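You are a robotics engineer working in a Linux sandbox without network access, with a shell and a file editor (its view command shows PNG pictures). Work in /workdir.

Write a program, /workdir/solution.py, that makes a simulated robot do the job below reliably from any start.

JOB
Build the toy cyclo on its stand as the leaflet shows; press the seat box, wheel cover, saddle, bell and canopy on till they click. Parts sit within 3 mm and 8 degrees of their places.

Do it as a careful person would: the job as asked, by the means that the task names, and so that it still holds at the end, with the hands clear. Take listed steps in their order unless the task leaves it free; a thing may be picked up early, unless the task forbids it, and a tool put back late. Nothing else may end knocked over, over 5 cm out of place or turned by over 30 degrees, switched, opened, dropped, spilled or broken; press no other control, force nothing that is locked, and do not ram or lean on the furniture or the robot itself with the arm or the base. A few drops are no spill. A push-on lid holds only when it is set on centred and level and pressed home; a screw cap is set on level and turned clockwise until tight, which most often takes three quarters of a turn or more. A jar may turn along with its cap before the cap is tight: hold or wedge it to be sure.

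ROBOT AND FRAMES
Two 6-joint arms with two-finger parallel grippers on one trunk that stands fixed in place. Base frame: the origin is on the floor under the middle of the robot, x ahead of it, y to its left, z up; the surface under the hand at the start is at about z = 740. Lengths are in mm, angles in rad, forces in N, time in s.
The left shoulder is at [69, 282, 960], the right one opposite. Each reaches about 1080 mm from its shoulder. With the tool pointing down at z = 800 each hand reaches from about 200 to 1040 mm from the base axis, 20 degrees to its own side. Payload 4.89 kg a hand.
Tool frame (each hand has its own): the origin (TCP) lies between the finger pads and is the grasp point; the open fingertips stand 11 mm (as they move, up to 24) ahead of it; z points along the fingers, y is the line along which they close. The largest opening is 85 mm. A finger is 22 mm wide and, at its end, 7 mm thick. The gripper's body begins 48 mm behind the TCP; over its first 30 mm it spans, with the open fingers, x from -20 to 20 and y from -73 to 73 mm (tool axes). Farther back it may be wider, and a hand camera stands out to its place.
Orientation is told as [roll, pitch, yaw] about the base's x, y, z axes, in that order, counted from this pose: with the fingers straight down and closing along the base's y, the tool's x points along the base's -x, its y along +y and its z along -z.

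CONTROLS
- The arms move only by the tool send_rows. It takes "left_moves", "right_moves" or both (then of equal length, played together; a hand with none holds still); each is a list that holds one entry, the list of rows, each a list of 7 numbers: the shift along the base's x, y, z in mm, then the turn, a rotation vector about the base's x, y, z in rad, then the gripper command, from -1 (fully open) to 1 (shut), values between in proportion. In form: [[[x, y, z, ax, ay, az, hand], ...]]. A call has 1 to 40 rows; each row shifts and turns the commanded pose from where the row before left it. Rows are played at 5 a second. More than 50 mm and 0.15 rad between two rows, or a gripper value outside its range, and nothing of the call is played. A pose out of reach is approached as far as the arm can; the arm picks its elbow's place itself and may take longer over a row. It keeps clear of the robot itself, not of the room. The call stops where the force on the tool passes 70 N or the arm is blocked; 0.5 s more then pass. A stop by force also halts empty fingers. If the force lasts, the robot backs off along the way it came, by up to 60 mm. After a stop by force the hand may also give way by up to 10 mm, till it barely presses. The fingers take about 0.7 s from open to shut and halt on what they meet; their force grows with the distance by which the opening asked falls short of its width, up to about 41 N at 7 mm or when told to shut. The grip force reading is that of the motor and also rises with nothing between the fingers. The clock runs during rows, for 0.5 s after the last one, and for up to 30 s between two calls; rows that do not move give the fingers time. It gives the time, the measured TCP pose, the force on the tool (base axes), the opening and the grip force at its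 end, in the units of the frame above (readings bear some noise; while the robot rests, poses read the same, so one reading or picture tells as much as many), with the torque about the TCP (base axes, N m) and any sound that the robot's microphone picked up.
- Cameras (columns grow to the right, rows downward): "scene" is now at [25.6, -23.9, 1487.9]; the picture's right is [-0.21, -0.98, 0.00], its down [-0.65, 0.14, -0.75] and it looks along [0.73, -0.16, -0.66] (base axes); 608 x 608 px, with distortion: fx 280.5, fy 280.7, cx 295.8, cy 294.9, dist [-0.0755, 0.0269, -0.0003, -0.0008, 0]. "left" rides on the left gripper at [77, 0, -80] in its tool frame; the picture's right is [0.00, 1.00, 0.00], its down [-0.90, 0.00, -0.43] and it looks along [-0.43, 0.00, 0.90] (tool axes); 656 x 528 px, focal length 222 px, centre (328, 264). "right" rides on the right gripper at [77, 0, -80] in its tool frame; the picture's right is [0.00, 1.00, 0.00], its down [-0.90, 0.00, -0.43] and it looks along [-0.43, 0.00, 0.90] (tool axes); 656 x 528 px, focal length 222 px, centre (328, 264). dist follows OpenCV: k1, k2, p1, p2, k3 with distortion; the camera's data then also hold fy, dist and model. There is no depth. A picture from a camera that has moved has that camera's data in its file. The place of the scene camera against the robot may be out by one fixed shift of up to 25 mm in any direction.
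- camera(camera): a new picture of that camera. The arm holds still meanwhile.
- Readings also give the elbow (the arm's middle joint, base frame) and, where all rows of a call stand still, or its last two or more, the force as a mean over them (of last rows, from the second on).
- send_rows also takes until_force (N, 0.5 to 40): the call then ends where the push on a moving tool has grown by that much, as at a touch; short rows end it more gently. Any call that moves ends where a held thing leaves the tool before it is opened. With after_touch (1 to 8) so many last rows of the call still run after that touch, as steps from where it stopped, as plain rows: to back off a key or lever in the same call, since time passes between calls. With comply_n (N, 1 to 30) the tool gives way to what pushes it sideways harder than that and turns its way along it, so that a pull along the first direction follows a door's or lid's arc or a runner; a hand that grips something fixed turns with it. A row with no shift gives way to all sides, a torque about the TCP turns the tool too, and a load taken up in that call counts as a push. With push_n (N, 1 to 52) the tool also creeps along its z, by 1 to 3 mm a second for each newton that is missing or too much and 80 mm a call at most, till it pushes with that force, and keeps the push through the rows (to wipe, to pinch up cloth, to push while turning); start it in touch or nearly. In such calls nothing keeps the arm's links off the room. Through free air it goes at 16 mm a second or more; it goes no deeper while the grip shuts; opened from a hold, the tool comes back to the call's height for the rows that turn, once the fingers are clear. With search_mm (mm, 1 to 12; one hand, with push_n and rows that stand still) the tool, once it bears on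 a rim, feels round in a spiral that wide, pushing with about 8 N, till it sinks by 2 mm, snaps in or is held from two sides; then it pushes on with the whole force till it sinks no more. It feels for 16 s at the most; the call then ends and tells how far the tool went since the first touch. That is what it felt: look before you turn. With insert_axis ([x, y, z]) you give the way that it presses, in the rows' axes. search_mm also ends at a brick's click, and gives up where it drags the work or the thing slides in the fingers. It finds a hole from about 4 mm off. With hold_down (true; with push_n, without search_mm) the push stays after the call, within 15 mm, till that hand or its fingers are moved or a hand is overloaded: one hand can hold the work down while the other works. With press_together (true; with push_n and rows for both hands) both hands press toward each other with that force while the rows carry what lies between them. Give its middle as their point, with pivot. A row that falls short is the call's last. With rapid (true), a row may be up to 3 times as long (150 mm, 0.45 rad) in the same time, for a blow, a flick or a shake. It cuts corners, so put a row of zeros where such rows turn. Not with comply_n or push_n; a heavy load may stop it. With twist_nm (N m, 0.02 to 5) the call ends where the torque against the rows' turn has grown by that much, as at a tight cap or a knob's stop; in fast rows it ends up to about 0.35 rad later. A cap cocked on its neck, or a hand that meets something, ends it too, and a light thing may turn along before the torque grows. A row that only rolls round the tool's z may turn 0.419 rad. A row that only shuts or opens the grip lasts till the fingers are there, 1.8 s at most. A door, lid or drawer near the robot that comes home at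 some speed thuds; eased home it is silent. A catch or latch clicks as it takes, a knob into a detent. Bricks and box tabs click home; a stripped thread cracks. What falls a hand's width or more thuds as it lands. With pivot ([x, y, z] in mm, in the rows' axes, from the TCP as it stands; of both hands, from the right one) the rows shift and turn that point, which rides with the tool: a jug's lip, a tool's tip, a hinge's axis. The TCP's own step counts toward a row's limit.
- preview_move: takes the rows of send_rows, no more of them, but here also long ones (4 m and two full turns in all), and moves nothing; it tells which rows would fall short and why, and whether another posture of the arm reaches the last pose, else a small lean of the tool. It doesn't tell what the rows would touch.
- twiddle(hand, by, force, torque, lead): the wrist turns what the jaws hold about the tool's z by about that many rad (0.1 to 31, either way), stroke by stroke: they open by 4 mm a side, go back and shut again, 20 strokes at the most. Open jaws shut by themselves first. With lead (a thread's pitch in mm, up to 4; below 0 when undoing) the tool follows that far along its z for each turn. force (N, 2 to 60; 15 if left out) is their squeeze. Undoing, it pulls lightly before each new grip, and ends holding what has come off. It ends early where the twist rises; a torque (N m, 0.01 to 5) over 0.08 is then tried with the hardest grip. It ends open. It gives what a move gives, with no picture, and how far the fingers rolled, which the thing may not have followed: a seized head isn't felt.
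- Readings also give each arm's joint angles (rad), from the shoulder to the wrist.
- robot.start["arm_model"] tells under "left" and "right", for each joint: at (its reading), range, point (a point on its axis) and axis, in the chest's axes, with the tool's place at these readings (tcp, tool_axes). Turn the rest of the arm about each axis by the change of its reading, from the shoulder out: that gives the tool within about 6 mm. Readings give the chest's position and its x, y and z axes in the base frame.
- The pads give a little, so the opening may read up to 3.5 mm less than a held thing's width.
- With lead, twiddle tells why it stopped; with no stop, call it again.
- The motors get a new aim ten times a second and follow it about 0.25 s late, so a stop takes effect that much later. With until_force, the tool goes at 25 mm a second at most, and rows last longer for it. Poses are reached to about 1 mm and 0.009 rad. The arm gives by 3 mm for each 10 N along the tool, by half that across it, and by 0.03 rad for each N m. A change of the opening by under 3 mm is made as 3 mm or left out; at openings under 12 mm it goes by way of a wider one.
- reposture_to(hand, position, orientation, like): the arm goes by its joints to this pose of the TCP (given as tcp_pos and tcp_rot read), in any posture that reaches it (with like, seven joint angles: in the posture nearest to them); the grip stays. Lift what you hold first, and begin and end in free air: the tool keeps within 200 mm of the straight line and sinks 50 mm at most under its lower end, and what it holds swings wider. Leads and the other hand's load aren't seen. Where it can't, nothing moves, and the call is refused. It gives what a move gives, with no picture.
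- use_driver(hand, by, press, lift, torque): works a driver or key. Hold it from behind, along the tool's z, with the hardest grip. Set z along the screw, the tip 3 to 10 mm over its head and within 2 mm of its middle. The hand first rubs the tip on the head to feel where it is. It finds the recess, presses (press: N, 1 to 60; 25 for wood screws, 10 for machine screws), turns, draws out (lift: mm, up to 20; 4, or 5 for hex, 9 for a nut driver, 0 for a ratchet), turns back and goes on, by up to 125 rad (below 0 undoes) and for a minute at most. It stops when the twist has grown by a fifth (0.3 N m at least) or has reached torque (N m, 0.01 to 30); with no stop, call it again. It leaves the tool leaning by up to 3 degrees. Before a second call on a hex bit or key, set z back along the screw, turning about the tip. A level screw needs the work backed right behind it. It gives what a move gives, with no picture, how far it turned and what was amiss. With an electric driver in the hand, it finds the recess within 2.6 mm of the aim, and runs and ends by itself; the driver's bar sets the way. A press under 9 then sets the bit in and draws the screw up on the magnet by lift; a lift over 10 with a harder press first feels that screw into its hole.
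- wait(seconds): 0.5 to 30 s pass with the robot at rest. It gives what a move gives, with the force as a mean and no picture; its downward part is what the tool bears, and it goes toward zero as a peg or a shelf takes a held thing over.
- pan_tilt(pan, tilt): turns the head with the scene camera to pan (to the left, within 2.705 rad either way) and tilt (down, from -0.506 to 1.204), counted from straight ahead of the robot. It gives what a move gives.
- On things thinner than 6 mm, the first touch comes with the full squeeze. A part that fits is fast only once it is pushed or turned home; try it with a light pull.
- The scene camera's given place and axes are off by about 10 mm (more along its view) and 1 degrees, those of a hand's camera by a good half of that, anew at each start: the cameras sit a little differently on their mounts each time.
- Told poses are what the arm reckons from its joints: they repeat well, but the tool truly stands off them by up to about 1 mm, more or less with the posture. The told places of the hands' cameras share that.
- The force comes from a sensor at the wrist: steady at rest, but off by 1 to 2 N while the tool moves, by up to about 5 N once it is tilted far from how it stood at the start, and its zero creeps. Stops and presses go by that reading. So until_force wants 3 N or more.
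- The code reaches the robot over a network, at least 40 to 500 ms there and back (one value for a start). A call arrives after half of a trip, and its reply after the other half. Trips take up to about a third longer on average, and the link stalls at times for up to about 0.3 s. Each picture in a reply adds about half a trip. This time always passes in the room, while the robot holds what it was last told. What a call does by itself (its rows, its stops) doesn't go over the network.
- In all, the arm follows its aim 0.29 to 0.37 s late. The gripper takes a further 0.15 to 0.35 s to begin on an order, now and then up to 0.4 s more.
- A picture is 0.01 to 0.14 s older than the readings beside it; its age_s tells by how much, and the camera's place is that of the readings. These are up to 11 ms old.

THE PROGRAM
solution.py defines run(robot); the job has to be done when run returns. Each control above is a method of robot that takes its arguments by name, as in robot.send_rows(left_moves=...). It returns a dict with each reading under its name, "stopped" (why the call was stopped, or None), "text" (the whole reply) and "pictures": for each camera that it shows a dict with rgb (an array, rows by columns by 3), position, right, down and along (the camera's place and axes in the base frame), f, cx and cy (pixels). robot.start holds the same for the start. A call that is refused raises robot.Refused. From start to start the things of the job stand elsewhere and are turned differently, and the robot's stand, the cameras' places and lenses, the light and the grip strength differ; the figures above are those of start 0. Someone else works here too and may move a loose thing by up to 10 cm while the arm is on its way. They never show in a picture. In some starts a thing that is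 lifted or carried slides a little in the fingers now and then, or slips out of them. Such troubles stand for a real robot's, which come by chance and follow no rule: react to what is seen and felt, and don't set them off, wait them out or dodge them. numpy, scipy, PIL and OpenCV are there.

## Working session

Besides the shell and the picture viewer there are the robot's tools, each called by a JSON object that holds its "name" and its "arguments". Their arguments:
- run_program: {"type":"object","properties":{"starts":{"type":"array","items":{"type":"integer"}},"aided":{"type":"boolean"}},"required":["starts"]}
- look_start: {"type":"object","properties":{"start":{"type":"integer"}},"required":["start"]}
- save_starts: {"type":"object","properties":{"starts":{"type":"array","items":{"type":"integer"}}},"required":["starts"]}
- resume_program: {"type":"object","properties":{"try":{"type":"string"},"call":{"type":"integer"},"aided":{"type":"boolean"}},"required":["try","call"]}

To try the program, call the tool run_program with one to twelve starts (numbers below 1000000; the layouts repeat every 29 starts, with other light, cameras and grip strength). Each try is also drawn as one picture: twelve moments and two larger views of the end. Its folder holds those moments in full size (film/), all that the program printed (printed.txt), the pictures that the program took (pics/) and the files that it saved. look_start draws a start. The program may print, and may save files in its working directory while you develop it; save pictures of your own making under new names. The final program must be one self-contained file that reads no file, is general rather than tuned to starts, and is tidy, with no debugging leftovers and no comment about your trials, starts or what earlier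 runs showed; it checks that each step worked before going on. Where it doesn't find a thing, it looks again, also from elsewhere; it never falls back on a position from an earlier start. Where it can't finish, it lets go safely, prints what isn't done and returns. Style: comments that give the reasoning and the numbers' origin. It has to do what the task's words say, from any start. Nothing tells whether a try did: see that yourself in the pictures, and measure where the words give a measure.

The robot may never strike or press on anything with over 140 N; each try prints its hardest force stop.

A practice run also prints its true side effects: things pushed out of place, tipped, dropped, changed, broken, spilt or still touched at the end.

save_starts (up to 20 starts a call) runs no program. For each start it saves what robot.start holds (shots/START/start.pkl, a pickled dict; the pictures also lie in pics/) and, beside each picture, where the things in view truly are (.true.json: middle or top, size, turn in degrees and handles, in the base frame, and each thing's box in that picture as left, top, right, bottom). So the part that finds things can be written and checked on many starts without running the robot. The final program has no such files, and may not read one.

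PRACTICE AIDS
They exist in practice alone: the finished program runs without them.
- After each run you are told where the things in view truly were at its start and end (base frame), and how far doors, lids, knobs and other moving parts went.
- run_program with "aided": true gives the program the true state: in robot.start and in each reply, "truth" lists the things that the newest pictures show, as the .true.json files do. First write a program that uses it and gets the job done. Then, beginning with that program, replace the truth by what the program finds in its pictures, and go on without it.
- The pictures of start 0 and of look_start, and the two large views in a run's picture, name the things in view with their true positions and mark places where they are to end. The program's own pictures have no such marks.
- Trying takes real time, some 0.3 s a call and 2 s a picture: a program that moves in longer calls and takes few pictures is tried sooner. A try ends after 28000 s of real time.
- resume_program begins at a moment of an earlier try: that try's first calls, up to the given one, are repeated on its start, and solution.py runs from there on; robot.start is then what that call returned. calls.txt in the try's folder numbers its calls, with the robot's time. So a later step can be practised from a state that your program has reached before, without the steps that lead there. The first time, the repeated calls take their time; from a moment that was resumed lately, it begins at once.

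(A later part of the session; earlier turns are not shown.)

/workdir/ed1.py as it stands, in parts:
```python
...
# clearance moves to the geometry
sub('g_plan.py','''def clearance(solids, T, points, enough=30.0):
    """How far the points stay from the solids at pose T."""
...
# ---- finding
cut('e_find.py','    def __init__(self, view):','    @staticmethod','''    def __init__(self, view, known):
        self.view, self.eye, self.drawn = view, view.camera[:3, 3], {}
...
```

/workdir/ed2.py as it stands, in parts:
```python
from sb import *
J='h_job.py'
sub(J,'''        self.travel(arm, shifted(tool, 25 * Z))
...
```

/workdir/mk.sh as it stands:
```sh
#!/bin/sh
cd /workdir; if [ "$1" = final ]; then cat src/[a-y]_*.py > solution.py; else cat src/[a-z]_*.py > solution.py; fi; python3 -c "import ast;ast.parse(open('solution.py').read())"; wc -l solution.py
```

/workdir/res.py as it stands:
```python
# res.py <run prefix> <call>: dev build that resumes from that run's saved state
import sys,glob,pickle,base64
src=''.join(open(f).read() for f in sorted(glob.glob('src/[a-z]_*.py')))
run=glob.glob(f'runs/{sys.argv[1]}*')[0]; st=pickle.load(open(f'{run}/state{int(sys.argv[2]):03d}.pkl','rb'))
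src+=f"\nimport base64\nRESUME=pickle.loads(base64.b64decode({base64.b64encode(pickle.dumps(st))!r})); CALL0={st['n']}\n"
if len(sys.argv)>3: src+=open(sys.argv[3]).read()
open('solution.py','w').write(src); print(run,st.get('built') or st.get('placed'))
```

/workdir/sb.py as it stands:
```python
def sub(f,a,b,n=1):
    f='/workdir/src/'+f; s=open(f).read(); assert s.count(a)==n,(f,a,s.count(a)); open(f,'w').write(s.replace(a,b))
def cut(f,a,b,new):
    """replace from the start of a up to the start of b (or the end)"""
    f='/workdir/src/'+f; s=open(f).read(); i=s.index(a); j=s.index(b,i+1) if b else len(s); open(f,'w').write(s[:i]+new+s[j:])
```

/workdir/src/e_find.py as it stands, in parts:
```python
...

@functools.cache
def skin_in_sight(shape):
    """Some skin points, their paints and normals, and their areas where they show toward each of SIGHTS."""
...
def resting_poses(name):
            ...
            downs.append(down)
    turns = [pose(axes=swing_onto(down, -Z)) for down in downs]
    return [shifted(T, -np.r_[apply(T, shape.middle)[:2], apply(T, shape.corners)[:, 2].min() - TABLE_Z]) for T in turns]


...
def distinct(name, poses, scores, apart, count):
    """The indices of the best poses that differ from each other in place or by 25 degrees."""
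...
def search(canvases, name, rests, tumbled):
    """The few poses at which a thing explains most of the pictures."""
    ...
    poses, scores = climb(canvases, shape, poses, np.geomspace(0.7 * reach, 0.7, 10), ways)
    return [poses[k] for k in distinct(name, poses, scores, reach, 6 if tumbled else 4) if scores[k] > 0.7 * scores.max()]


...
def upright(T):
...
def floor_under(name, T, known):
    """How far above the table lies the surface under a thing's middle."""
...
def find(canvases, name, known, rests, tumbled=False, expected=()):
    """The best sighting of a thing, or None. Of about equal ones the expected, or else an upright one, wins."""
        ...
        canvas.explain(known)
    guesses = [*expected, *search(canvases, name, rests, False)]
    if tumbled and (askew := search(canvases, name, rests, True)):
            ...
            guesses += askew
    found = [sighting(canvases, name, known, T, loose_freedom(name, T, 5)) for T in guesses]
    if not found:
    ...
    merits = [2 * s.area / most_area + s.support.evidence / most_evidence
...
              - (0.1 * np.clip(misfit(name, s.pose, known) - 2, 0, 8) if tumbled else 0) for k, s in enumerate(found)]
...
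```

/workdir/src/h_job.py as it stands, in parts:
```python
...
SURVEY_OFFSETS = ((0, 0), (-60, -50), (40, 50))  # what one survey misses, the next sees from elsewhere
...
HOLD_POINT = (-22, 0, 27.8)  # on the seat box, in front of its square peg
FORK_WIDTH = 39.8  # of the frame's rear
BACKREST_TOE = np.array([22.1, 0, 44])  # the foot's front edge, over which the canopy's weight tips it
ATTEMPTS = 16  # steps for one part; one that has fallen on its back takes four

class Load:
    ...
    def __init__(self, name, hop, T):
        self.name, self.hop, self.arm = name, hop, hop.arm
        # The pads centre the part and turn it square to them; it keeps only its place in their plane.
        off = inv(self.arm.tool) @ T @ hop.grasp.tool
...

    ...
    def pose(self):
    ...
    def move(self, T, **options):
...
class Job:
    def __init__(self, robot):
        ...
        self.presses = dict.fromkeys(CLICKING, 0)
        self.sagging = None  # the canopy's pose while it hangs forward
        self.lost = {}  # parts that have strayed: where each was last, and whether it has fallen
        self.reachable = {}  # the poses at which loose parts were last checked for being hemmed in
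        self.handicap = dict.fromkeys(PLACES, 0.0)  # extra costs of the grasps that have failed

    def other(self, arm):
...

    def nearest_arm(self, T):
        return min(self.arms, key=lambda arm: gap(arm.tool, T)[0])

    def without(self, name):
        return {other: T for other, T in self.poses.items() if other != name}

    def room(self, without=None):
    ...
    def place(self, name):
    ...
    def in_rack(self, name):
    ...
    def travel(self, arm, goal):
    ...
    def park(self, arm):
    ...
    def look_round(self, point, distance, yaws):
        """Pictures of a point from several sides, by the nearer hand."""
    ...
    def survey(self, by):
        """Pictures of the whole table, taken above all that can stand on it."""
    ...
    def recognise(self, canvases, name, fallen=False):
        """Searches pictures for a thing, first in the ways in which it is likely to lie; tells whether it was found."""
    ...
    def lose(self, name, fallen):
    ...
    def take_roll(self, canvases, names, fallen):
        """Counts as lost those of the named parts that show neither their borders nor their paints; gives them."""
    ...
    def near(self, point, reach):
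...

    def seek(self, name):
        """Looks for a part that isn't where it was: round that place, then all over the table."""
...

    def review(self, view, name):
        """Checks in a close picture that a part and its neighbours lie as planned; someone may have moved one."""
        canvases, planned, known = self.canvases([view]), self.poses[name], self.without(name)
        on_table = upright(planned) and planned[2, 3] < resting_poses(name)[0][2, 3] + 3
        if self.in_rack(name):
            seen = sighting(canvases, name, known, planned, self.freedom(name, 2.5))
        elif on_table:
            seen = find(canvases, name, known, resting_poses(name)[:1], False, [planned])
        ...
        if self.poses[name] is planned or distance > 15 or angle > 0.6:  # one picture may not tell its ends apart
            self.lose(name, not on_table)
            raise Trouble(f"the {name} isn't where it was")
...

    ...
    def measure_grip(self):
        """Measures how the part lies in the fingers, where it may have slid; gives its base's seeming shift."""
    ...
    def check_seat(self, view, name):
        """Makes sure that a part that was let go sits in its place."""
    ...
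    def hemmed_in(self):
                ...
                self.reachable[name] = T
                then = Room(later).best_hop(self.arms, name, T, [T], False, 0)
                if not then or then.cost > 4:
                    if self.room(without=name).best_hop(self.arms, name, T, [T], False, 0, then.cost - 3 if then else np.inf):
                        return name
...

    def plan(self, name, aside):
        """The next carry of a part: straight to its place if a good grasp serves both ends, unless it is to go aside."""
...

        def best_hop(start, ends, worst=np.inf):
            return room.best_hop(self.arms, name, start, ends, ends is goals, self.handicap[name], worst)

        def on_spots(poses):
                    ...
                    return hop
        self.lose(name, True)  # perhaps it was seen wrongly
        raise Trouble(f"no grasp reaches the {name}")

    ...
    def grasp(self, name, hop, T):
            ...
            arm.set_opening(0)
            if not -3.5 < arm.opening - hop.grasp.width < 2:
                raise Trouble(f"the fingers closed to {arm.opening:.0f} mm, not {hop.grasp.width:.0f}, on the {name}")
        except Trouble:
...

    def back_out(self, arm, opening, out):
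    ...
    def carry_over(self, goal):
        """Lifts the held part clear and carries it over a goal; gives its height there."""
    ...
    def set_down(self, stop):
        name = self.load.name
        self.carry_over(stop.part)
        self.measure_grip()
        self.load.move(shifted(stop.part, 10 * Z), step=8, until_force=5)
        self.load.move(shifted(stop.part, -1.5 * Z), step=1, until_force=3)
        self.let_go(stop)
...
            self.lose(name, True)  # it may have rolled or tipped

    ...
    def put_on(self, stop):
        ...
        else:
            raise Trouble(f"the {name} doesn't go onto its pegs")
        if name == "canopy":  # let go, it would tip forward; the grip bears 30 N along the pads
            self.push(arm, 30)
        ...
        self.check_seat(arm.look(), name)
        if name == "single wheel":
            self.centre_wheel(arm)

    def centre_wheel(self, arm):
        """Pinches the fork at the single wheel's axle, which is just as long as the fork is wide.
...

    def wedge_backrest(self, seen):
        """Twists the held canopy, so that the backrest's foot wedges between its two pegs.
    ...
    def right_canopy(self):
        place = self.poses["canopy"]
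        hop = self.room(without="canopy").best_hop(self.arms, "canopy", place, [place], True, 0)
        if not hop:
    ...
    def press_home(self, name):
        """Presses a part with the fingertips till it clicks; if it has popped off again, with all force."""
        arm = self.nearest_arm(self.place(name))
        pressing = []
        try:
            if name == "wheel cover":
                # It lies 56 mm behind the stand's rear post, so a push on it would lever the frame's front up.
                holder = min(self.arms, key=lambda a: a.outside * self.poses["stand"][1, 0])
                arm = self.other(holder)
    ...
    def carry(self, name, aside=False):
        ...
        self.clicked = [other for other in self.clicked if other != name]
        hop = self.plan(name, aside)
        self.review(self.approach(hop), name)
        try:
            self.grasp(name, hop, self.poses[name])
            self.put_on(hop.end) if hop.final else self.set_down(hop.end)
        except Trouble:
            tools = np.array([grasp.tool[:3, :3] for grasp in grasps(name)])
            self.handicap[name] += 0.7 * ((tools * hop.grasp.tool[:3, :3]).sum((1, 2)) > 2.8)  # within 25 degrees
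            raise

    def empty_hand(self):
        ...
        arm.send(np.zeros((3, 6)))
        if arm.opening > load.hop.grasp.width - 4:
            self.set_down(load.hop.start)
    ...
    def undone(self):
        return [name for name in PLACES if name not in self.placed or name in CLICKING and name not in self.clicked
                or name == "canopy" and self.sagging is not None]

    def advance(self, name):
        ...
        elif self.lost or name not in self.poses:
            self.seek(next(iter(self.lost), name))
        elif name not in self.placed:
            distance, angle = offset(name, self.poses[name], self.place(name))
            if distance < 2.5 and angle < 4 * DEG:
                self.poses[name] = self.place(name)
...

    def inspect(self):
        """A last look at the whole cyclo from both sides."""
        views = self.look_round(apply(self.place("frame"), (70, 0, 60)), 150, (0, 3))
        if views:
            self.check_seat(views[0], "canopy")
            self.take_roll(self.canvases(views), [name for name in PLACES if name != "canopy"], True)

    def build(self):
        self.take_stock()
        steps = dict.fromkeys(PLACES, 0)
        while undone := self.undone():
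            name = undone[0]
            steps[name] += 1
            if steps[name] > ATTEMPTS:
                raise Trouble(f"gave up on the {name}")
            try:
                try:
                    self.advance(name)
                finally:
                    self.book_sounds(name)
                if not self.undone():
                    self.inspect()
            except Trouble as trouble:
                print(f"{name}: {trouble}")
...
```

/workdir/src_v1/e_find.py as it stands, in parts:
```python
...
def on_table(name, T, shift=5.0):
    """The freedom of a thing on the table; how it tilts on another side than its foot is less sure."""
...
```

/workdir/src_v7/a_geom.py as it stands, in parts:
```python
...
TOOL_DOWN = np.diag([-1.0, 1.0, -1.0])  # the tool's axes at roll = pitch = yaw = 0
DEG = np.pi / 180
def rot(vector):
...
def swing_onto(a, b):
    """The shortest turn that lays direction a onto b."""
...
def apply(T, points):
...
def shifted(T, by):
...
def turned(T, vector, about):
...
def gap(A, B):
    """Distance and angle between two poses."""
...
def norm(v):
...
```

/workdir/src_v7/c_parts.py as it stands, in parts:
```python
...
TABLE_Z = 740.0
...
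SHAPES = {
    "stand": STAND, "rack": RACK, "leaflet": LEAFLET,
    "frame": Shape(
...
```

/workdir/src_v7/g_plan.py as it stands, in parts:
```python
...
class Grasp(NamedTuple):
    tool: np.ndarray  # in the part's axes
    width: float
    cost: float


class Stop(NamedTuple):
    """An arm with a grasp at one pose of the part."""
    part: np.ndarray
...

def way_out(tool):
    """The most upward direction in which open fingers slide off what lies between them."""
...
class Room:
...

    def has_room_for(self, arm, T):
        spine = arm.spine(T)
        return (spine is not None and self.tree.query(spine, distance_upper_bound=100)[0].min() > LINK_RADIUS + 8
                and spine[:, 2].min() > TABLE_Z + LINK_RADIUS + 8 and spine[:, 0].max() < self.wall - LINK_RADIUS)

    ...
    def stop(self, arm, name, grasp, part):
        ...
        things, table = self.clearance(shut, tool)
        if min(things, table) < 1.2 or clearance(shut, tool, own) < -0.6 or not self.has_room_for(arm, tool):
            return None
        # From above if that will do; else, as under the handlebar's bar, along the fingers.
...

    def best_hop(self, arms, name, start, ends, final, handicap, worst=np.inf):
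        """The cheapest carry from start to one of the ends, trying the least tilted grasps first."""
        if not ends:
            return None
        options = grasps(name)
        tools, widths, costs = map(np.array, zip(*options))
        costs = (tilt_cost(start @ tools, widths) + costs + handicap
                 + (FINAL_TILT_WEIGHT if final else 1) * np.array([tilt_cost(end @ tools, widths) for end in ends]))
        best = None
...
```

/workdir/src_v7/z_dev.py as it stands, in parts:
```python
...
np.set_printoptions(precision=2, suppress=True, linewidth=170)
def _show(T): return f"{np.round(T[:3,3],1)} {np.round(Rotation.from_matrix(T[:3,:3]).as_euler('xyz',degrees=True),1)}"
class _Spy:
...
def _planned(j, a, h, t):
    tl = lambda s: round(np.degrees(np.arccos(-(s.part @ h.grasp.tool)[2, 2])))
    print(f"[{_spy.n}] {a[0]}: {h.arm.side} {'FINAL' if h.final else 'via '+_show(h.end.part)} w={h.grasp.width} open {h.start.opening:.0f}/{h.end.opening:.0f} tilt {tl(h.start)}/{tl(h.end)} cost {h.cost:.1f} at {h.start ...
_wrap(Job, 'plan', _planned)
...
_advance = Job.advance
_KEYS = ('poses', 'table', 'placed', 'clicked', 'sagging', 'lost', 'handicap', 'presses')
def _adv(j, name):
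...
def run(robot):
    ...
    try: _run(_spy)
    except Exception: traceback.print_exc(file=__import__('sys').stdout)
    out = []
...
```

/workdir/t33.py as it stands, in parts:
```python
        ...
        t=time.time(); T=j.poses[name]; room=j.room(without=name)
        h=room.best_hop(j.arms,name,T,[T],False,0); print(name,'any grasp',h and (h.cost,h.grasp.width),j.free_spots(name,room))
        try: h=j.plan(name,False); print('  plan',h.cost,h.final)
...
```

```bash
cd /workdir; cat > ed3.py <<'E'
from sb import *
# ---- rough grasps
sub('g_plan.py','''def way_out(tool):''','''def rough_grasps(name, T):
    """Pinches from about above on whatever sticks out of a part that lies askew or hemmed in."""
    shape, found = SHAPES[name], []
    for yaw, lean in itertools.product(np.arange(24) * 15 * DEG, (0 * X, 0.5 * Y, -0.5 * Y, 0.35 * X, -0.35 * X)):
        axes = T[:3, :3].T @ rot(yaw * Z) @ rot(lean) @ TOOL_DOWN
        points, weight_at = shape.points @ axes, shape.weight_at @ axes
        for x in np.arange(points[:, 0].min() - 4, points[:, 0].max() + 5, 5):
            band = points[abs(points[:, 0] - x) < 11]
            for bite in (6, 9, 13, 20, 30) if len(band) else ():
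                tip = band[:, 2].min() + bite
                taken = band[band[:, 2] < tip]
                low, high = taken[:, 1].min(), taken[:, 1].max()
                # Both pads have to bear well within their rims and face to face, or they squeeze the part out.
                inner = taken[(abs(taken[:, 0] - x) < 8.5) & (taken[:, 2] < tip - 2.5)]
                a, b = inner[inner[:, 1] < low + 0.6], inner[inner[:, 1] > high - 0.6]
                if len(a) and len(b) and 5 < (width := high - low) < FULL_OPENING - 8:
                    if (slant := norm((a.mean(0) - b.mean(0))[::2]) / width) < 0.5:
                        tool = pose(axes @ (x, (low + high) / 2, tip - fingertip(width)), axes)
                        found.append(Grasp(tool, width, 4 * slant + 12 / bite + abs(x - weight_at[0]) / 15, True))
    return found


def way_out(tool):''')
sub('g_plan.py','''    width: float
    cost: float


class Stop''','''    width: float
    cost: float
    rough: bool = False  # then the part may turn as the fingers shut


class Stop''')
sub('g_plan.py','''    def best_hop(self, arms, name, start, ends, final, handicap, worst=np.inf):
        """The cheapest carry from start to one of the ends, trying the least tilted grasps first."""
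        if not ends:
            return None
        options = grasps(name)
        tools, widths, costs = map(np.array, zip(*options))
        costs = (tilt_cost(start @ tools, widths) + costs + handicap
''','''    def best_hop(self, arms, name, start, ends, worst=np.inf, final=False, failed=(), rough=False):
        """The cheapest carry from start to one of the ends, trying the least tilted grasps first."""
        options = rough_grasps(name, start) if rough else grasps(name)
        if not ends or not options:
            return None
        tools, widths, costs, _ = map(np.array, zip(*options))
        for grasp in failed:  # those within 25 degrees of a failed one cost more
            costs += 0.7 * ((tools[:, :3, :3] * grasp.tool[:3, :3]).sum((1, 2)) > 2.8)
        costs = (tilt_cost(start @ tools, widths) + costs
''')
sub('g_plan.py','''                and spine[:, 2].min() > TABLE_Z + LINK_RADIUS + 8 and spine''','''                and spine[:, 2].min() > TABLE_Z + LINK_RADIUS + spare and spine''')
sub('g_plan.py','def has_room_for(self, arm, T):','def has_room_for(self, arm, T, spare=8):')
sub('g_plan.py','''        if min(things, table) < 1.2 or clearance(shut, tool, own) < -0.6 or not self.has_room_for(arm, tool):
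''','''        # A closer look may tilt the hand by 5 degrees more, which takes the wrist 22 mm nearer the table.
        if min(things, table) < 1.2 or clearance(shut, tool, own) < -0.6 or not self.has_room_for(arm, tool, 26):
''')
sub('h_job.py','''        self.handicap = dict.fromkeys(PLACES, 0.0)  # extra costs of the grasps that have failed
''','''        self.failed = {name: [] for name in PLACES}  # grasps
''')
sub('h_job.py','Room(later).best_hop(self.arms, name, T, [T], False, 0)','Room(later).best_hop(self.arms, name, T, [T])')
sub('h_job.py','best_hop(self.arms, name, T, [T], False, 0, then.cost - 3','best_hop(self.arms, name, T, [T], then.cost - 3')
sub('h_job.py','''        def best_hop(start, ends, worst=np.inf):
            return room.best_hop(self.arms, name, start, ends, ends is goals, self.handicap[name], worst)
''','''        def best_hop(start, ends, worst=np.inf, rough=False):
            return room.best_hop(self.arms, name, start, ends, worst, ends is goals, self.failed[name], rough)
''')
sub('h_job.py','''        self.lose(name, True)  # perhaps it was seen wrongly
''','''        for above in (0, 8):  # the fingers may reach below it
            if hop := best_hop(start, on_spots([shifted(on_table(name, start), above * Z)]), rough=True):
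                return hop
        self.lose(name, True)  # perhaps it was seen wrongly
''')
sub('h_job.py','best_hop(self.arms, "canopy", place, [place], True, 0)','best_hop(self.arms, "canopy", place, [place], final=True)')
sub('h_job.py','''            tools = np.array([grasp.tool[:3, :3] for grasp in grasps(name)])
            self.handicap[name] += 0.7 * ((tools * hop.grasp.tool[:3, :3]).sum((1, 2)) > 2.8)  # within 25 degrees
''','''            self.failed[name].append(hop.grasp)
''')
sub('e_find.py','''    turns = [pose(axes=swing_onto(down, -Z)) for down in downs]
    return [shifted(T, -np.r_[apply(T, shape.middle)[:2], apply(T, shape.corners)[:, 2].min() - TABLE_Z]) for T in turns]
''','''    return [on_table(name, pose(axes=swing_onto(down, -Z))) for down in downs]
''')
sub('e_find.py','''@functools.cache
def resting_poses(name):''','''def on_table(name, T):
    """A thing turned as at T, touching the table, with its middle over the origin."""
    shape = SHAPES[name]
    return shifted(T, -np.r_[apply(T, shape.middle)[:2], apply(T, shape.corners)[:, 2].min() - TABLE_Z])


@functools.cache
def resting_poses(name):''')
s=open('src/h_job.py').read()
s=s.replace('on_table = upright(planned)','stands = upright(planned)').replace('elif on_table:','elif stands:').replace('self.lose(name, not on_table)','self.lose(name, not stands)')
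open('src/h_job.py','w').write(s)
sub('h_job.py','''            if not -3.5 < arm.opening - hop.grasp.width < 2:
''','''            if not (arm.opening > 1.5 if hop.grasp.rough else -3.5 < arm.opening - hop.grasp.width < 2):
''')
sub('h_job.py','''        self.name, self.hop, self.arm = name, hop, hop.arm
''','''        self.name, self.hop, self.arm, self.width = name, hop, hop.arm, hop.arm.opening
''')
sub('h_job.py','if arm.opening > load.hop.grasp.width - 4:','if arm.opening > max(load.width - 4, 1):')
sub('h_job.py','if not upright(stop.part) and not self.in_rack(name):','if rough or not upright(stop.part) and not self.in_rack(name):')
sub('h_job.py','''        name = self.load.name
        self.carry_over(stop.part)
        self.measure_grip()
''','''        name, rough = self.load.name, self.load.hop.grasp.rough
        self.carry_over(stop.part)
        if not rough:
            self.measure_grip()
''')
sub('z_dev.py',"'handicap'","'failed'")
sub('z_dev.py',"{'FINAL' if h.final else","{'ROUGH ' * h.grasp.rough}{'FINAL' if h.final else")
E
python3 ed3.py; sed -i "s/'handicap',//" tv.py; sed -i 's/\[T\],False,0)/[T])/; s/print(.  plan.,h.cost,h.final)/print("  plan",h.cost,h.final,h.grasp.rough,h.grasp.width,h.start.opening,show(h.start.part@h.grasp.tool)); ims[-1]=top(j.poses,apply(j.poses[name],SHAPES[name].middle),size=440,half=100,hands=[(h.start.part@h.grasp.tool,h.start.opening)])/' t33.py; rm -f v/a.png; python3 t33.py
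```

```text
wheel cover any grasp None [array([ 630, -250]), array([705, 175])]
  plan 4.109035927915459 False True 46.37409357552333 66.37409357552333 [ 788.3 -279.   816.8] [159.9   0.  -45. ]
   0.8457419872283936
pedal crank any grasp None [array([480, -25]), array([505, 125]), array([ 480, -200])]
  plan 2.7935678932285066 False True 34.18920763367795 54.18920763367795 [ 690.  -104.   835.8] [-180.    0. -165.]
   5.888510465621948
bell any grasp None [array([605, -50]), array([655, 100]), array([ 630, -200])]
  plan 6.905595619156673 False True 17.846007504728586 37.84600750472859 [ 781.  -211.6  834.1] [180.  -28.6  90. ]
   8.72734522819519
handlebar any grasp None [array([ 605, -350]), array([ 755, -400]), array([ 505, -150])]
  plan 4.013622747936203 False True 56.29973888766423 76.29973888766423 [816.1   6.4 776.1] [180.   0.  90.]
   3.8065364360809326
bell any grasp (np.float64(2.662872829780274), 17.9) [array([580, 100]), array([ 580, -175]), array([ 630, -350])]
  plan 2.5390851595300434 True False 17.9 37.9 [ 773.  -205.   781.2] [180.   0. 180.]
   1.6262502670288086
```

View /workdir/v/a.png

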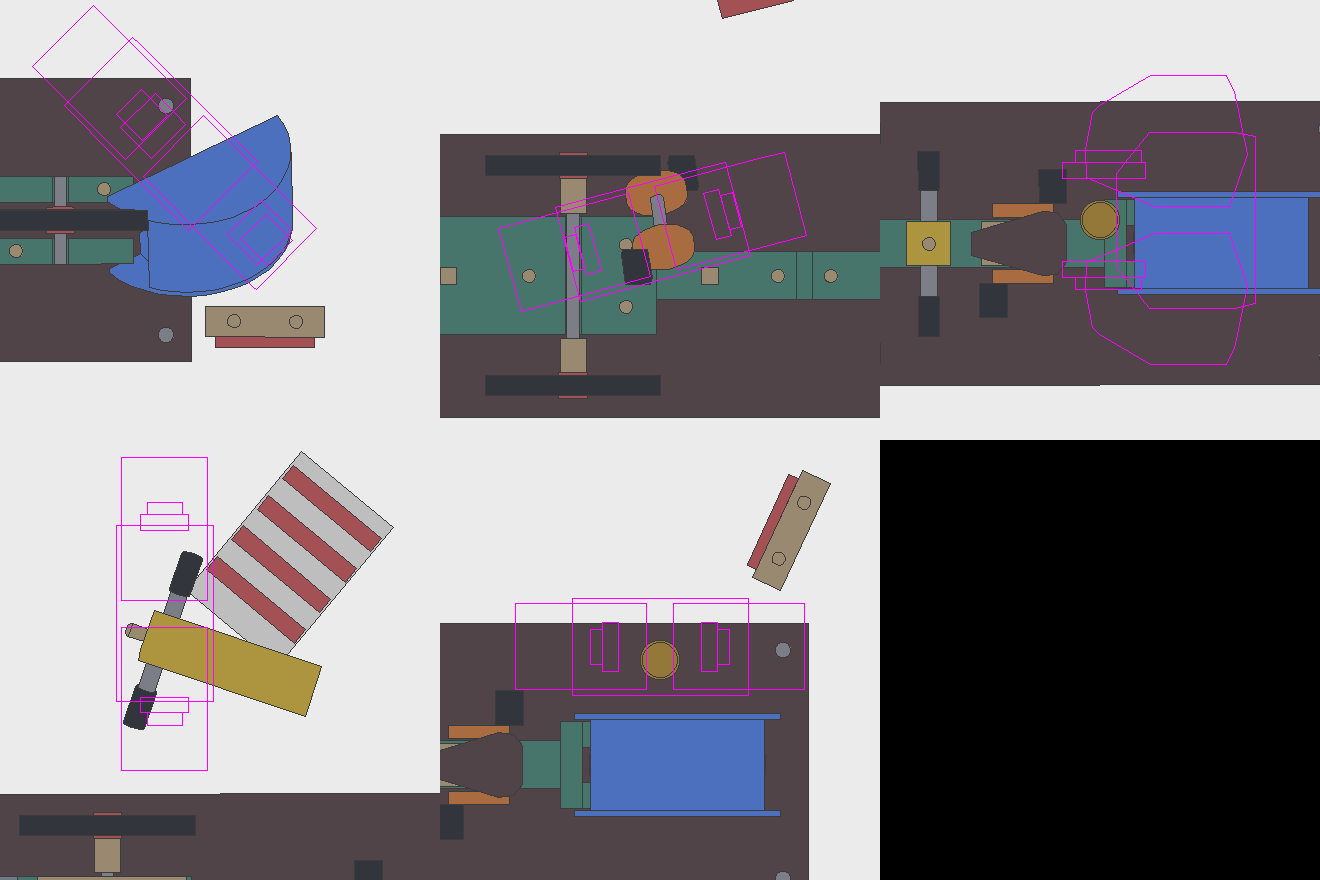

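```bash
cd /workdir; cat > ed3.py <<'E'
from sb import *
cut('e_find.py','''    guesses = [*expected, *search(canvases, name, rests, False)]''','''    found = [sighting''','''    askew = search(canvases, name, rests, True) if tumbled else []
    guesses = [*expected, *askew * (name != "bell")]  # the bell is too small to lean, and too glossy to show a tilt
    for floor in {0, *(floor_under(name, T, known) for T in askew[:1])}:
        for sides in (rests[:1], rests[1:]) if tumbled else [rests]:
            guesses += search(canvases, name, [shifted(T, floor * Z) for T in sides], False)
''')
sub('e_find.py','''    return [poses[k] for k in distinct(name, poses, scores, reach, 6 if tumbled else 4) if scores[k] > 0.7 * scores.max()]
''','''    least = scores.max() - 0.3 * abs(scores.max())
    return [poses[k] for k in distinct(name, poses, scores, reach, 6 if tumbled else 4) if scores[k] > least]
''')
# seek
cut('h_job.py','    def seek(self, name):','    def review(','''    def seek_at(self, name, point, fallen):
        """Looks closely for a part round a point; tells whether it was found."""
        spot = np.r_[point[:2], TABLE_Z + 20]
        canvases = self.canvases(self.look_round(spot, 190, (1.4, 0, -1.4)))
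        if not (canvases and self.recognise(canvases, name, fallen)):
            return False
        self.lost.pop(name, None)
        if fallen:  # it may have knocked others over
            self.take_roll(canvases, [other for other in self.near(spot, 200) if other != name], True)
        return True

    def seek(self, name):
        """Looks for a part that isn't where it was: round that place, then all over the table."""
        last, fallen = self.lost.get(name, (None, False))
        if last is not None and self.seek_at(name, last, fallen):
            return
        for by in SURVEY_OFFSETS:
            for arm in self.arms:
                self.park(arm)
                arm.set_opening(FULL_OPENING)
            seen = find(self.canvases(self.survey(by)), name, self.poses, resting_poses(name), True)
            if seen and self.seek_at(name, apply(seen.pose, SHAPES[name].middle), True):
                return
            if seen and seen.plausible:
                self.poses[name] = seen.pose
                self.lost.pop(name, None)
                return
        raise Trouble(f"the {name} isn't to be seen")

''')
cut('h_job.py','    def nearest_arm(self, T):','    def without(','''    def arm_for(self, point):
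        """The nearer hand of those that reach a point from straight above."""
        tools = [pose(point + up * Z, TOOL_DOWN) for up in (20, 130)]
        return min(self.arms, key=lambda arm: (any(arm.joints(T) is None for T in tools), norm(arm.tool[:3, 3] - point)))

''')
sub('h_job.py','arm = self.nearest_arm(self.place(name))\n','arm = self.arm_for(apply(self.place(name), CLICKING[name]))\n')
cut('h_job.py','''        if name == "single wheel":
            self.centre_wheel(arm)''','    def wedge_backrest','''
    def pinch_rear(self):
        """Pinches the cyclo at the single wheel's axle, if there is room.

        That brings the frame over its rear post, and centres the axle, which is just as long as the fork is wide.
        A millimetre off centre, the wheel's hub lies under the cover's foot, and the cover pops off again.
        """
        width, height = (COVER_WIDTH, 20) if "wheel cover" in self.placed else (FORK_WIDTH, -5)
        tips = self.poses["stand"] @ pose(CYCLO_ON_STAND + PLACES["single wheel"] + height * Z)
        arm = self.arm_for(tips[:3, 3])
        tools = [tips @ pose(fingertip(width) * Z, rot(yaw * Z) @ TOOL_DOWN) for yaw in (0, np.pi)]
        tools = [T for T in tools if self.room().clearance(hand_solids(round(width + 16)), T)[0] > 2]
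        if not tools:
            return
        tool = min(tools, key=lambda T: gap(T, arm.tool)[1])
        self.park(self.other(arm))
        arm.set_opening(width + 16)
        self.travel(arm, shifted(tool, LOOK_BACK * Z))
        if not arm.move(tool, step=5, until_force=5):
            arm.set_opening(width - 3)
        self.back_out(arm, width + 16, Z)

''')
sub('h_job.py','FORK_WIDTH = 39.8  # of the frame\'s rear\n','FORK_WIDTH, COVER_WIDTH = 39.8, 46.8  # of the cyclo\'s rear, without and with the wheel cover\nREAR_LIFTED = 3.1 * DEG  # the frame\'s tilt when it rests on top of the stand\'s rear peg\n')
sub('h_job.py','''        if name == "wheel cover":
            self.centre_wheel(self.nearest_arm(self.place(name)))
''','')
sub('h_job.py','''        hop = self.plan(name, aside)
        self.review(''','''        hop = self.plan(name, aside)
        if name == "wheel cover" and hop.final:
            self.pinch_rear()
        self.review(''')
sub('h_job.py','''        else:
            raise Trouble(f"the {name} doesn't go onto its pegs")''','''        else:
            self.doubtful = "frame" in self.placed
            raise Trouble(f"the {name} doesn't go onto its pegs")''')
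sub('h_job.py','''        self.sagging = None  # the''','''        self.doubtful = False  # whether the cyclo is due for an inspection
        self.sagging = None  # the''')
sub('h_job.py','''                or name == "canopy" and self.sagging is not None]''','''                or name == "canopy" and self.sagging is not None] + ["frame"] * self.doubtful''')
sub('h_job.py','''            self.seek(next(iter(self.lost), name))
''','''            self.seek(next(iter(self.lost), name))
        elif self.doubtful:
            self.inspect()
''')
cut('h_job.py','    def inspect(self):','    def build(self):','''    def inspect(self):
        """A look at the whole cyclo from both sides."""
        views = self.look_round(apply(self.place("frame"), (70, 0, 60)), 150, (0, 3))
        front_post = self.poses["stand"] @ pose(CYCLO_ON_STAND * Z)

        def evidence(tilt):
            poses = {name: turned(self.poses[name], -tilt * front_post[:3, 1], front_post[:3, 3]) for name in self.placed}
            support = fit(views, self.poses | poses, [Freedom(self.placed, 1, (0.005, 0.005, 0.02), front_post)])[1]
            return sum(one.evidence for one in support.values())

        if evidence(REAR_LIFTED) > evidence(0):
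            self.pinch_rear()
            raise Trouble("the cyclo's rear was off its post")
        self.doubtful = False
        if views and "canopy" in self.placed:
            self.check_seat(views[0], "canopy")
        self.take_roll(self.canvases(views), [name for name in self.placed if name != "canopy"], True)

''')
sub('h_job.py','''                if not self.undone():
                    self.inspect()
''','''                if name != "frame" and not self.undone():
                    self.doubtful = True
''')
sub('h_job.py','ATTEMPTS = 16','ATTEMPTS = 20')
E
python3 ed3.py; python3 t35.py; ./mk.sh; grep -n "nearest_arm\|centre_wheel\|handicap" src/*.py
```

```text
t98 513 bell True area 0.76 edges 0.66/78 mid [ 782.4 -207.5  808.2] tilt 0 | [781.0, -208.0, 808.0] 0 4s
t98 520 bell True area 0.73 edges 0.61/79 mid [ 782.7 -207.7  808.1] tilt 0 | [781.0, -208.0, 808.0] 0 5s
t98 527 bell True area 0.70 edges 0.62/84 mid [ 782.7 -207.4  808.1] tilt 0 | [781.0, -208.0, 808.0] 0 5s
t98 534 bell True area 0.73 edges 0.61/77 mid [ 783.  -207.5  808.1] tilt 0 | [781.0, -208.0, 808.0] 0 5s
t98 541 bell True area 0.77 edges 0.62/80 mid [ 782.5 -207.2  808.2] tilt 0 | [781.0, -208.0, 808.0] 0 5s
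t98 548 bell True area 0.68 edges 0.64/80 mid [ 782.5 -207.1  808.1] tilt 0 | [781.0, -208.0, 808.0] 0 4s
t98 555 bell True area 0.73 edges 0.61/80 mid [ 782.4 -207.5  808.1] tilt 0 | [781.0, -208.0, 808.0] 0 4s
100 545 bell True area 0.65 edges 0.55/81 mid [ 766.4 -206.1  760.8] tilt 0 | [767.0, -205.0, 760.0] 0 4s
100 556 bell True area 0.76 edges 0.65/96 mid [ 766.2 -205.8  760.8] tilt 0 | [767.0, -205.0, 760.0] 0 4s
100 563 bell True area 0.62 edges 0.51/86 mid [ 766.6 -206.4  760.8] tilt 0 | [767.0, -205.0, 760.0] 0 4s
100 574 bell True area 0.64 edges 0.52/81 mid [ 766.7 -206.1  760.8] tilt 0 | [767.0, -205.0, 760.0] 0 5s
100 581 bell True area 0.65 edges 0.58/82 mid [ 767.2 -206.   760.8] tilt 0 | [767.0, -205.0, 760.0] 0 5s
100 598 bell True area 0.67 edges 0.54/82 mid [ 766.7 -206.2  760.8] tilt 0 | [767.0, -205.0, 760.0] 0 4s
t97 480 bell True area 0.74 edges 0.54/141 mid [720.9 -50.9 876.1] tilt 0 | [720.0, -51.0, 876.0] 0 5s
t95 155 single wheel True area 0.02 edges 0.72/252 mid [1006.9 -307.   759.6] tilt 105 | [1007.0, -308.0, 760.0] 71 3s
t95 177 single wheel False area 0.23 edges 0.00/0 mid [1097.    23.1  763.2] tilt 60 | [1007.0, -308.0, 760.0] 71 2s
t95 199 single wheel False area 0.33 edges 0.00/0 mid [1099.3   10.9  775.9] tilt 99 | [1007.0, -308.0, 760.0] 71 3s
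t95 207 single wheel True area 0.24 edges 0.71/227 mid [1006.4 -306.3  759.3] tilt 76 | [1007.0, -308.0, 760.0] 71 1s
2225 solution.py
```

```bash
cd /workdir; python3 - <<'E'
from sb import *
sub('e_find.py','''+ (0.2 if k < len(expected) else 0.1 * upright(s.pose))''','''+ (0.2 if k < len(expected) else 0.1 * upright(s.pose) - (s.support.borders < 10))''')
sub('z_dev.py',"def _show(T): return","import warnings; warnings.filterwarnings('ignore', 'Gimbal')\ndef _show(T): return")
E
ls runs/032_start96/state1[0-3]*; python3 res.py 032_start96 126
```

```text
runs/032_start96/state102.pkl
runs/032_start96/state118.pkl
runs/032_start96/state126.pkl
runs/032_start96/state133.pkl
runs/032_start96 ['frame', 'front wheel pair']
```

{"name": "resume_program", "arguments": {"try": "032_start96", "call": 126, "aided": true}}

```text
start 96: the program ran to its end; ended at 314 s after 7 calls; force stops 0; side effects: none; picture: runs/036_start96/film.png
truly, at the start (base frame, mm): cyclo frame middle [540.0, 220.0, 753.0], turned 135.0 degrees; front wheel pair middle [815.0, 225.0, 786.0], turned -90.0 degrees; pedal crank middle [625.0, 226.0, 786.0], turned -90.0 degrees; single wheel middle [710.0, 226.0, 786.0], turned -90.0 degrees; footrest middle [771.0, -299.0, 760.0], turned -109.0 degrees; handlebar middle [618.0, -413.0, 784.0], turned -59.0 degrees; seat pad middle [817.0, -153.0, 748.0], turned 105.0 degrees; backrest middle [751.0, -418.0, 784.0], turned -135.0 degrees; seat box middle [484.0, -380.0, 759.0], turned 156.0 degrees; wheel cover middle [590.0, -518.0, 761.0], turned -173.0 degrees; saddle middle [835.0, -560.0, 753.0], turned 136.0 degrees; bell middle [746.0, -476.0, 748.0], turned -74.0 degrees; canopy middle [772.0, 106.0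, 749.0], turned -117.0 degrees
truly, at the end (base frame, mm): cyclo frame middle [670.0, -144.0, 797.0], turned -90.0 degrees; front wheel pair middle [671.0, -67.0, 795.0], turned 92.0 degrees; pedal crank middle [695.0, -107.0, 804.0], turned -91.0 degrees; single wheel middle [710.0, 226.0, 786.0], turned -90.0 degrees; footrest middle [771.0, -299.0, 760.0], turned -109.0 degrees; handlebar middle [618.0, -413.0, 784.0], turned -59.0 degrees; seat pad middle [817.0, -153.0, 748.0], turned 105.0 degrees; backrest middle [751.0, -418.0, 784.0], turned -135.0 degrees; seat box middle [484.0, -380.0, 759.0], turned 156.0 degrees; wheel cover middle [590.0, -518.0, 761.0], turned -173.0 degrees; saddle middle [835.0, -560.0, 753.0], turned 136.0 degrees; bell middle [746.0, -476.0, 748.0], turned -74.0 degrees; canopy middle [789.0, 159.0, 749.0], turned -96.0 degrees; leaflet middle [1004.0, -235.0, 873.0], turned -101.0 degrees
   [133] find pedal crank (3 views, 5t, 5s) area 0.71 edges 0.63/233 [ 695.2 -107.1  804.2] [ 34.1 -14.4  88.4] mid [ 695. -107.  804.] {'centre': [695.0, -107.0, 804.0], 'yaw': -91.0, 'tilt': 37}
solution.py:2145: RuntimeWarning: invalid value encountered in arccos
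  tl = lambda s: round(np.degrees(np.arccos(-(s.part @ h.grasp.tool)[2, 2])))
Traceback (most recent call last):
  File "solution.py", line 2219, in run
    try: _run(_spy)
         ~~~~^^^^^^
  File "solution.py", line 2104, in run
    job.build()
    ~~~~~~~~~^^
  File "solution.py", line 2084, in build
    self.advance(name)
    ~~~~~~~~~~~~^^^^^^
  File "solution.py", line 2187, in _adv
    return _advance(j, name)
  File "solution.py", line 2039, in advance
    self.carry(name)
    ~~~~~~~~~~^^^^^^
  File "solution.py", line 1995, in carry
    hop = self.plan(name, aside)
  File "solution.py", line 2137, in g
    t = time.time(); r = f(self, *a, **kw); after(self, a, r, time.time() - t); return r
                                            ~~~~~^^^^^^^^^^^^^^^^^^^^^^^^^^^^^
  File "solution.py", line 2146, in _planned
    print(f"[{_spy.n}] {a[0]}: {h.arm.side} {'ROUGH ' * h.grasp.rough}{'FINAL' if h.final else 'via '+_show(h.end.part)} w={h.grasp.width} open {h.start.opening:.0f}/{h.end.opening:.0f} tilt {tl(h.start)}/{tl(h.end)} cost {h.cost:.1f} at {h.start.part[:2,3].round()} ({t:.1f}s)")
                                                                                                                                                                                                ~~^^^^^^^^^
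  File "solution.py", line 2145, in <lambda>
    tl = lambda s: round(np.degrees(np.arccos(-(s.part @ h.grasp.tool)[2, 2])))
                   ~~~~~^^^^^^^^^^^^^^^^^^^^^^^^^^^^^^^^^^^^^^^^^^^^^^^^^^^^^^^
ValueError: cannot convert float NaN to integer
calls 133 sim 314s real 23s off: ['pedal crank [25.  65.9  9.5] tilt 37', 'single wheel [ 40.1 488.9  -8.5] tilt 15', 'seat box [-186.  -310.1  -60. ] tilt 0', 'wheel cover [ -79.9 -255.1  -60.2] tilt 0', 'footrest [ 101.  -292.1  -59.9] tilt 0', 'saddle [ 165.1 -389.3  -80.8] tilt 90', 'seat pad [147.  -91.1 -88.5] tilt 0', 'handlebar [ -51.9 -283.1  -60.7] tilt 0', 'bell [  76.1 -346.1 -140.2] tilt 0', 'backrest [  81.1 -323.5  -88.7] tilt 0', 'canopy [ 119.1  222.  -168.6] tilt 0']
```

```bash
cd /workdir; python3 - <<'E'
from sb import *
sub('z_dev.py',"np.arccos(-(s.part @ h.grasp.tool)[2, 2])","np.arccos(min(1, -(s.part @ h.grasp.tool)[2, 2]))")
sub('z_dev.py',"    return _advance(j, name)\n","    if globals().get('UNTIL') and UNTIL not in j.undone(): raise SystemError('until')\n    return _advance(j, name)\n")
sub('z_dev.py',"    except Exception: traceback","    except SystemError: pass\n    except Exception: traceback")
E
echo "UNTIL='seat box'" > ex.py; python3 res.py 032_start96 126 ex.py
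```

```text
runs/032_start96 ['frame', 'front wheel pair']
```

{"name": "resume_program", "arguments": {"try": "032_start96", "call": 126, "aided": true}}

```text
start 96: the program ran to its end; ended at 525 s after 96 calls; force stops 0; side effects: none; picture: runs/037_start96/film.png
truly, at the start (base frame, mm): cyclo frame middle [540.0, 220.0, 753.0], turned 135.0 degrees; front wheel pair middle [815.0, 225.0, 786.0], turned -90.0 degrees; pedal crank middle [625.0, 226.0, 786.0], turned -90.0 degrees; single wheel middle [710.0, 226.0, 786.0], turned -90.0 degrees; footrest middle [771.0, -299.0, 760.0], turned -109.0 degrees; handlebar middle [618.0, -413.0, 784.0], turned -59.0 degrees; seat pad middle [817.0, -153.0, 748.0], turned 105.0 degrees; backrest middle [751.0, -418.0, 784.0], turned -135.0 degrees; seat box middle [484.0, -380.0, 759.0], turned 156.0 degrees; wheel cover middle [590.0, -518.0, 761.0], turned -173.0 degrees; saddle middle [835.0, -560.0, 753.0], turned 136.0 degrees; bell middle [746.0, -476.0, 748.0], turned -74.0 degrees; canopy middle [772.0, 106.0, 749.0], turned -117.0 degrees
truly, at the end (base frame, mm): cyclo frame middle [670.0, -144.0, 797.0], turned -90.0 degrees; front wheel pair middle [671.0, -67.0, 795.0], turned 91.0 degrees; pedal crank middle [669.0, -172.0, 795.0], turned 90.0 degrees; single wheel middle [669.0, -263.0, 795.0], turned -90.0 degrees; footrest middle [771.0, -299.0, 760.0], turned -109.0 degrees; handlebar middle [618.0, -413.0, 784.0], turned -59.0 degrees; seat pad middle [817.0, -153.0, 748.0], turned 105.0 degrees; backrest middle [751.0, -418.0, 784.0], turned -135.0 degrees; seat box middle [670.0, -69.0, 819.0], turned -90.0 degrees; wheel cover middle [590.0, -518.0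, 761.0], turned -173.0 degrees; saddle middle [835.0, -560.0, 753.0], turned 136.0 degrees; bell middle [746.0, -476.0, 748.0], turned -74.0 degrees; canopy middle [789.0, 159.0, 749.0], turned -96.0 degrees; leaflet middle [1004.0, -235.0, 873.0], turned -101.0 degrees
   [133] find pedal crank (3 views, 5t, 5s) area 0.68 edges 0.64/222 [ 695.4 -107.3  804.5] [ 34.8 -11.6  90.4] mid [ 695. -107.  804.] {'centre': [695.0, -107.0, 804.0], 'yaw': -91.0, 'tilt': 37}
[133] pedal crank: right ROUGH via [ 480. -200.  765.] [ 34.8 -11.6   0.4] w=34.173778566507465 open 54/54 tilt 0/0 cost 2.7 at [ 695. -107.] (5.4s)
   [154] find pedal crank (3 views, 5t, 3s) area 0.65 edges 0.77/298 [ 473.6 -183.3  753.2] [  -0.3   11.6 -178. ] mid [ 474. -183.  753.] {'centre': [474.0, -183.0, 754.0], 'yaw': -178.0, 'tilt': 15}
[154] pedal crank: right FINAL w=36 open 56/56 tilt 4/7 cost 2.9 at [ 474. -183.] (2.1s)
   [159] find pedal crank (1 views, 5t, 1s) area 0.68 edges 0.78/139 [ 473.4 -183.4  752.8] [   1.6   16.5 -177.5] mid [ 473. -183.  753.] {'centre': [474.0, -183.0, 754.0], 'yaw': -178.0, 'tilt': 15}
   [175] seat pedal crank [0.2  1.73 0.33] [0.98 0.34 1.35] sup 0.64/124
[175] single wheel: right FINAL w=9.3 open 29/29 tilt 8/8 cost 2.9 at [710. 226.] (0.8s)
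[195] seat box: right FINAL w=67.6 open 85/82 tilt 0/0 cost 1.4 at [ 484. -380.] (0.1s)
   HEARD 221 snap 12
calls 222 sim 525s real 201s off: ['wheel cover [ -79.9 -255.1  -60.2] tilt 0', 'footrest [ 101.  -292.1  -59.9] tilt 0', 'saddle [ 165.1 -389.3  -80.8] tilt 90', 'seat pad [147.  -91.1 -88.5] tilt 0', 'handlebar [ -51.9 -283.1  -60.7] tilt 0', 'bell [  76.1 -346.1 -140.2] tilt 0', 'backrest [  81.1 -323.5  -88.7] tilt 0', 'canopy [ 119.1  222.  -168.6] tilt 0']
```

```bash
cd /workdir; echo "UNTIL='footrest'" > ex.py; python3 res.py 032_start95 356 ex.py
```

```text
runs/032_start95 ['frame', 'front wheel pair', 'pedal crank', 'single wheel', 'seat box']
```

{"name": "resume_program", "arguments": {"try": "032_start95", "call": 356, "aided": true}}

```text
start 95: the program ran to its end; ended at 1094 s after 117 calls; force stops 0; side effects: none; picture: runs/038_start95/film.png
truly, at the start (base frame, mm): cyclo frame middle [852.0, 160.0, 753.0], turned 7.0 degrees; front wheel pair middle [915.0, 275.0, 786.0], turned -90.0 degrees; pedal crank middle [725.0, 276.0, 786.0], turned -90.0 degrees; single wheel middle [810.0, 276.0, 786.0], turned -90.0 degrees; footrest middle [739.0, -457.0, 760.0], turned 9.0 degrees; handlebar middle [833.0, -450.0, 784.0], turned -127.0 degrees; seat pad middle [961.0, -123.0, 748.0], turned -32.0 degrees; backrest middle [721.0, -306.0, 784.0], turned 0.0 degrees; seat box middle [636.0, -248.0, 759.0], turned -6.0 degrees; wheel cover middle [789.0, -594.0, 761.0], turned -75.0 degrees; saddle middle [958.0, -325.0, 753.0], turned -83.0 degrees; bell middle [886.0, -242.0, 748.0], turned -151.0 degrees; canopy middle [950.0, -1.0, 749.0], turned 97.0 degrees
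truly, at the end (base frame, mm): cyclo frame middle [770.0, -94.0, 797.0], turned -90.0 degrees; front wheel pair middle [769.0, -17.0, 795.0], turned -90.0 degrees; pedal crank middle [770.0, -122.0, 795.0], turned 90.0 degrees; single wheel middle [770.0, -213.0, 795.0], turned 90.0 degrees; footrest middle [769.0, 44.0, 820.0], turned -90.0 degrees; handlebar middle [833.0, -450.0, 784.0], turned -127.0 degrees; seat pad middle [961.0, -123.0, 748.0], turned -32.0 degrees; backrest middle [721.0, -306.0, 784.0], turned 0.0 degrees; seat box middle [770.0, -19.0, 819.0], turned -90.0 degrees; wheel cover middle [770.0, -212.0, 821.0], turned -90.0 degrees; saddle middle [963.0, -335.0, 753.0], turned -106.0 degrees; bell middle [886.0, -242.0, 748.0], turned -151.0 degrees; canopy middle [950.0, -1.0, 749.0], turned 97.0 degrees; leaflet middle [1138.0, -128.0, 873.0], turned -89.0 degrees
   [363] find wheel cover (3 views, 3t, 4s) area 0.94 edges 0.59/259 [ 782.  -272.9  773.5] [ 47.   23.8 -64.4] mid [ 771. -285.  787.] {'centre': [770.0, -286.0, 788.0], 'yaw': 115.0, 'tilt': 50}
[363] wheel cover: right ROUGH via [ 642.  -261.5  774.6] [  47.    23.8 -154.4] w=46.6780358207308 open 67/67 tilt 20/20 cost 3.9 at [ 782. -273.] (0.5s)
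   [385] find wheel cover (3 views, 3t, 3s) area 0.95 edges 0.71/418 [ 639.2 -261.4  763. ] [  90.     0.  -144.4] mid [ 627. -244.  763.] {'centre': [627.0, -245.0, 763.0], 'yaw': 36.0, 'tilt': 90}
[385] wheel cover: right via [ 617.3 -262.7  779.8] [ 0. 58. 45.] w=42.5 open 62/62 tilt 37/59 cost 9.9 at [ 639. -261.] (0.2s)
   [409] find wheel cover (3 views, 3t, 3s) area 0.91 edges 0.66/282 [ 580.7 -284.6  739.9] [  -0.     0.  -137.7] mid [ 581. -285.  761.] {'centre': [581.0, -285.0, 761.0], 'yaw': -138.0, 'tilt': 0}
[409] wheel cover: right FINAL w=46.8 open 67/67 tilt 0/0 cost 1.0 at [ 581. -285.] (0.0s)
   HEARD 446 snap 22
[448] footrest: right FINAL w=53.6 open 74/74 tilt 0/0 cost 1.4 at [ 743. -456.] (0.1s)
   [464] SLID [ 1.46 -0.17 -1.21] [0.03 0.32 0.07] shift [-0.58 -0.14  0.06] sup 0.29/14 0.01/31 0.04/-44 0.69/-13 0.15/-32 0.33/-43 of 51
   [467] grip [-0.38  0.13 -0.08] [ 0.13 -0.07 -0.14] shift [-0.48 -0.01  0.25] sup 0.26/16 0.39/12 0.03/-32 0.05/-39 0.01/-43 0.07/-19 of 46
   [469] touch 4 N at [ 0.44 -0.14 10.07]
calls 473 sim 1093s real 270s off: ['saddle [ 192.8 -215.   -80.7] tilt 90', 'seat pad [ 190.9 -111.8  -88.4] tilt 0', 'handlebar [  62.8 -370.8  -60.6] tilt 0', 'bell [ 115.8 -162.8 -140.1] tilt 0', 'backrest [ -49.2 -262.2  -88.6] tilt 0', 'canopy [ 179.8   11.2 -168.5] tilt 0']
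```

```bash
cd /workdir; python3 res.py 032_start98 513
```

```text
runs/032_start98 ['frame', 'front wheel pair', 'pedal crank', 'single wheel', 'seat box', 'wheel cover', 'footrest', 'saddle', 'seat pad', 'handlebar']
```

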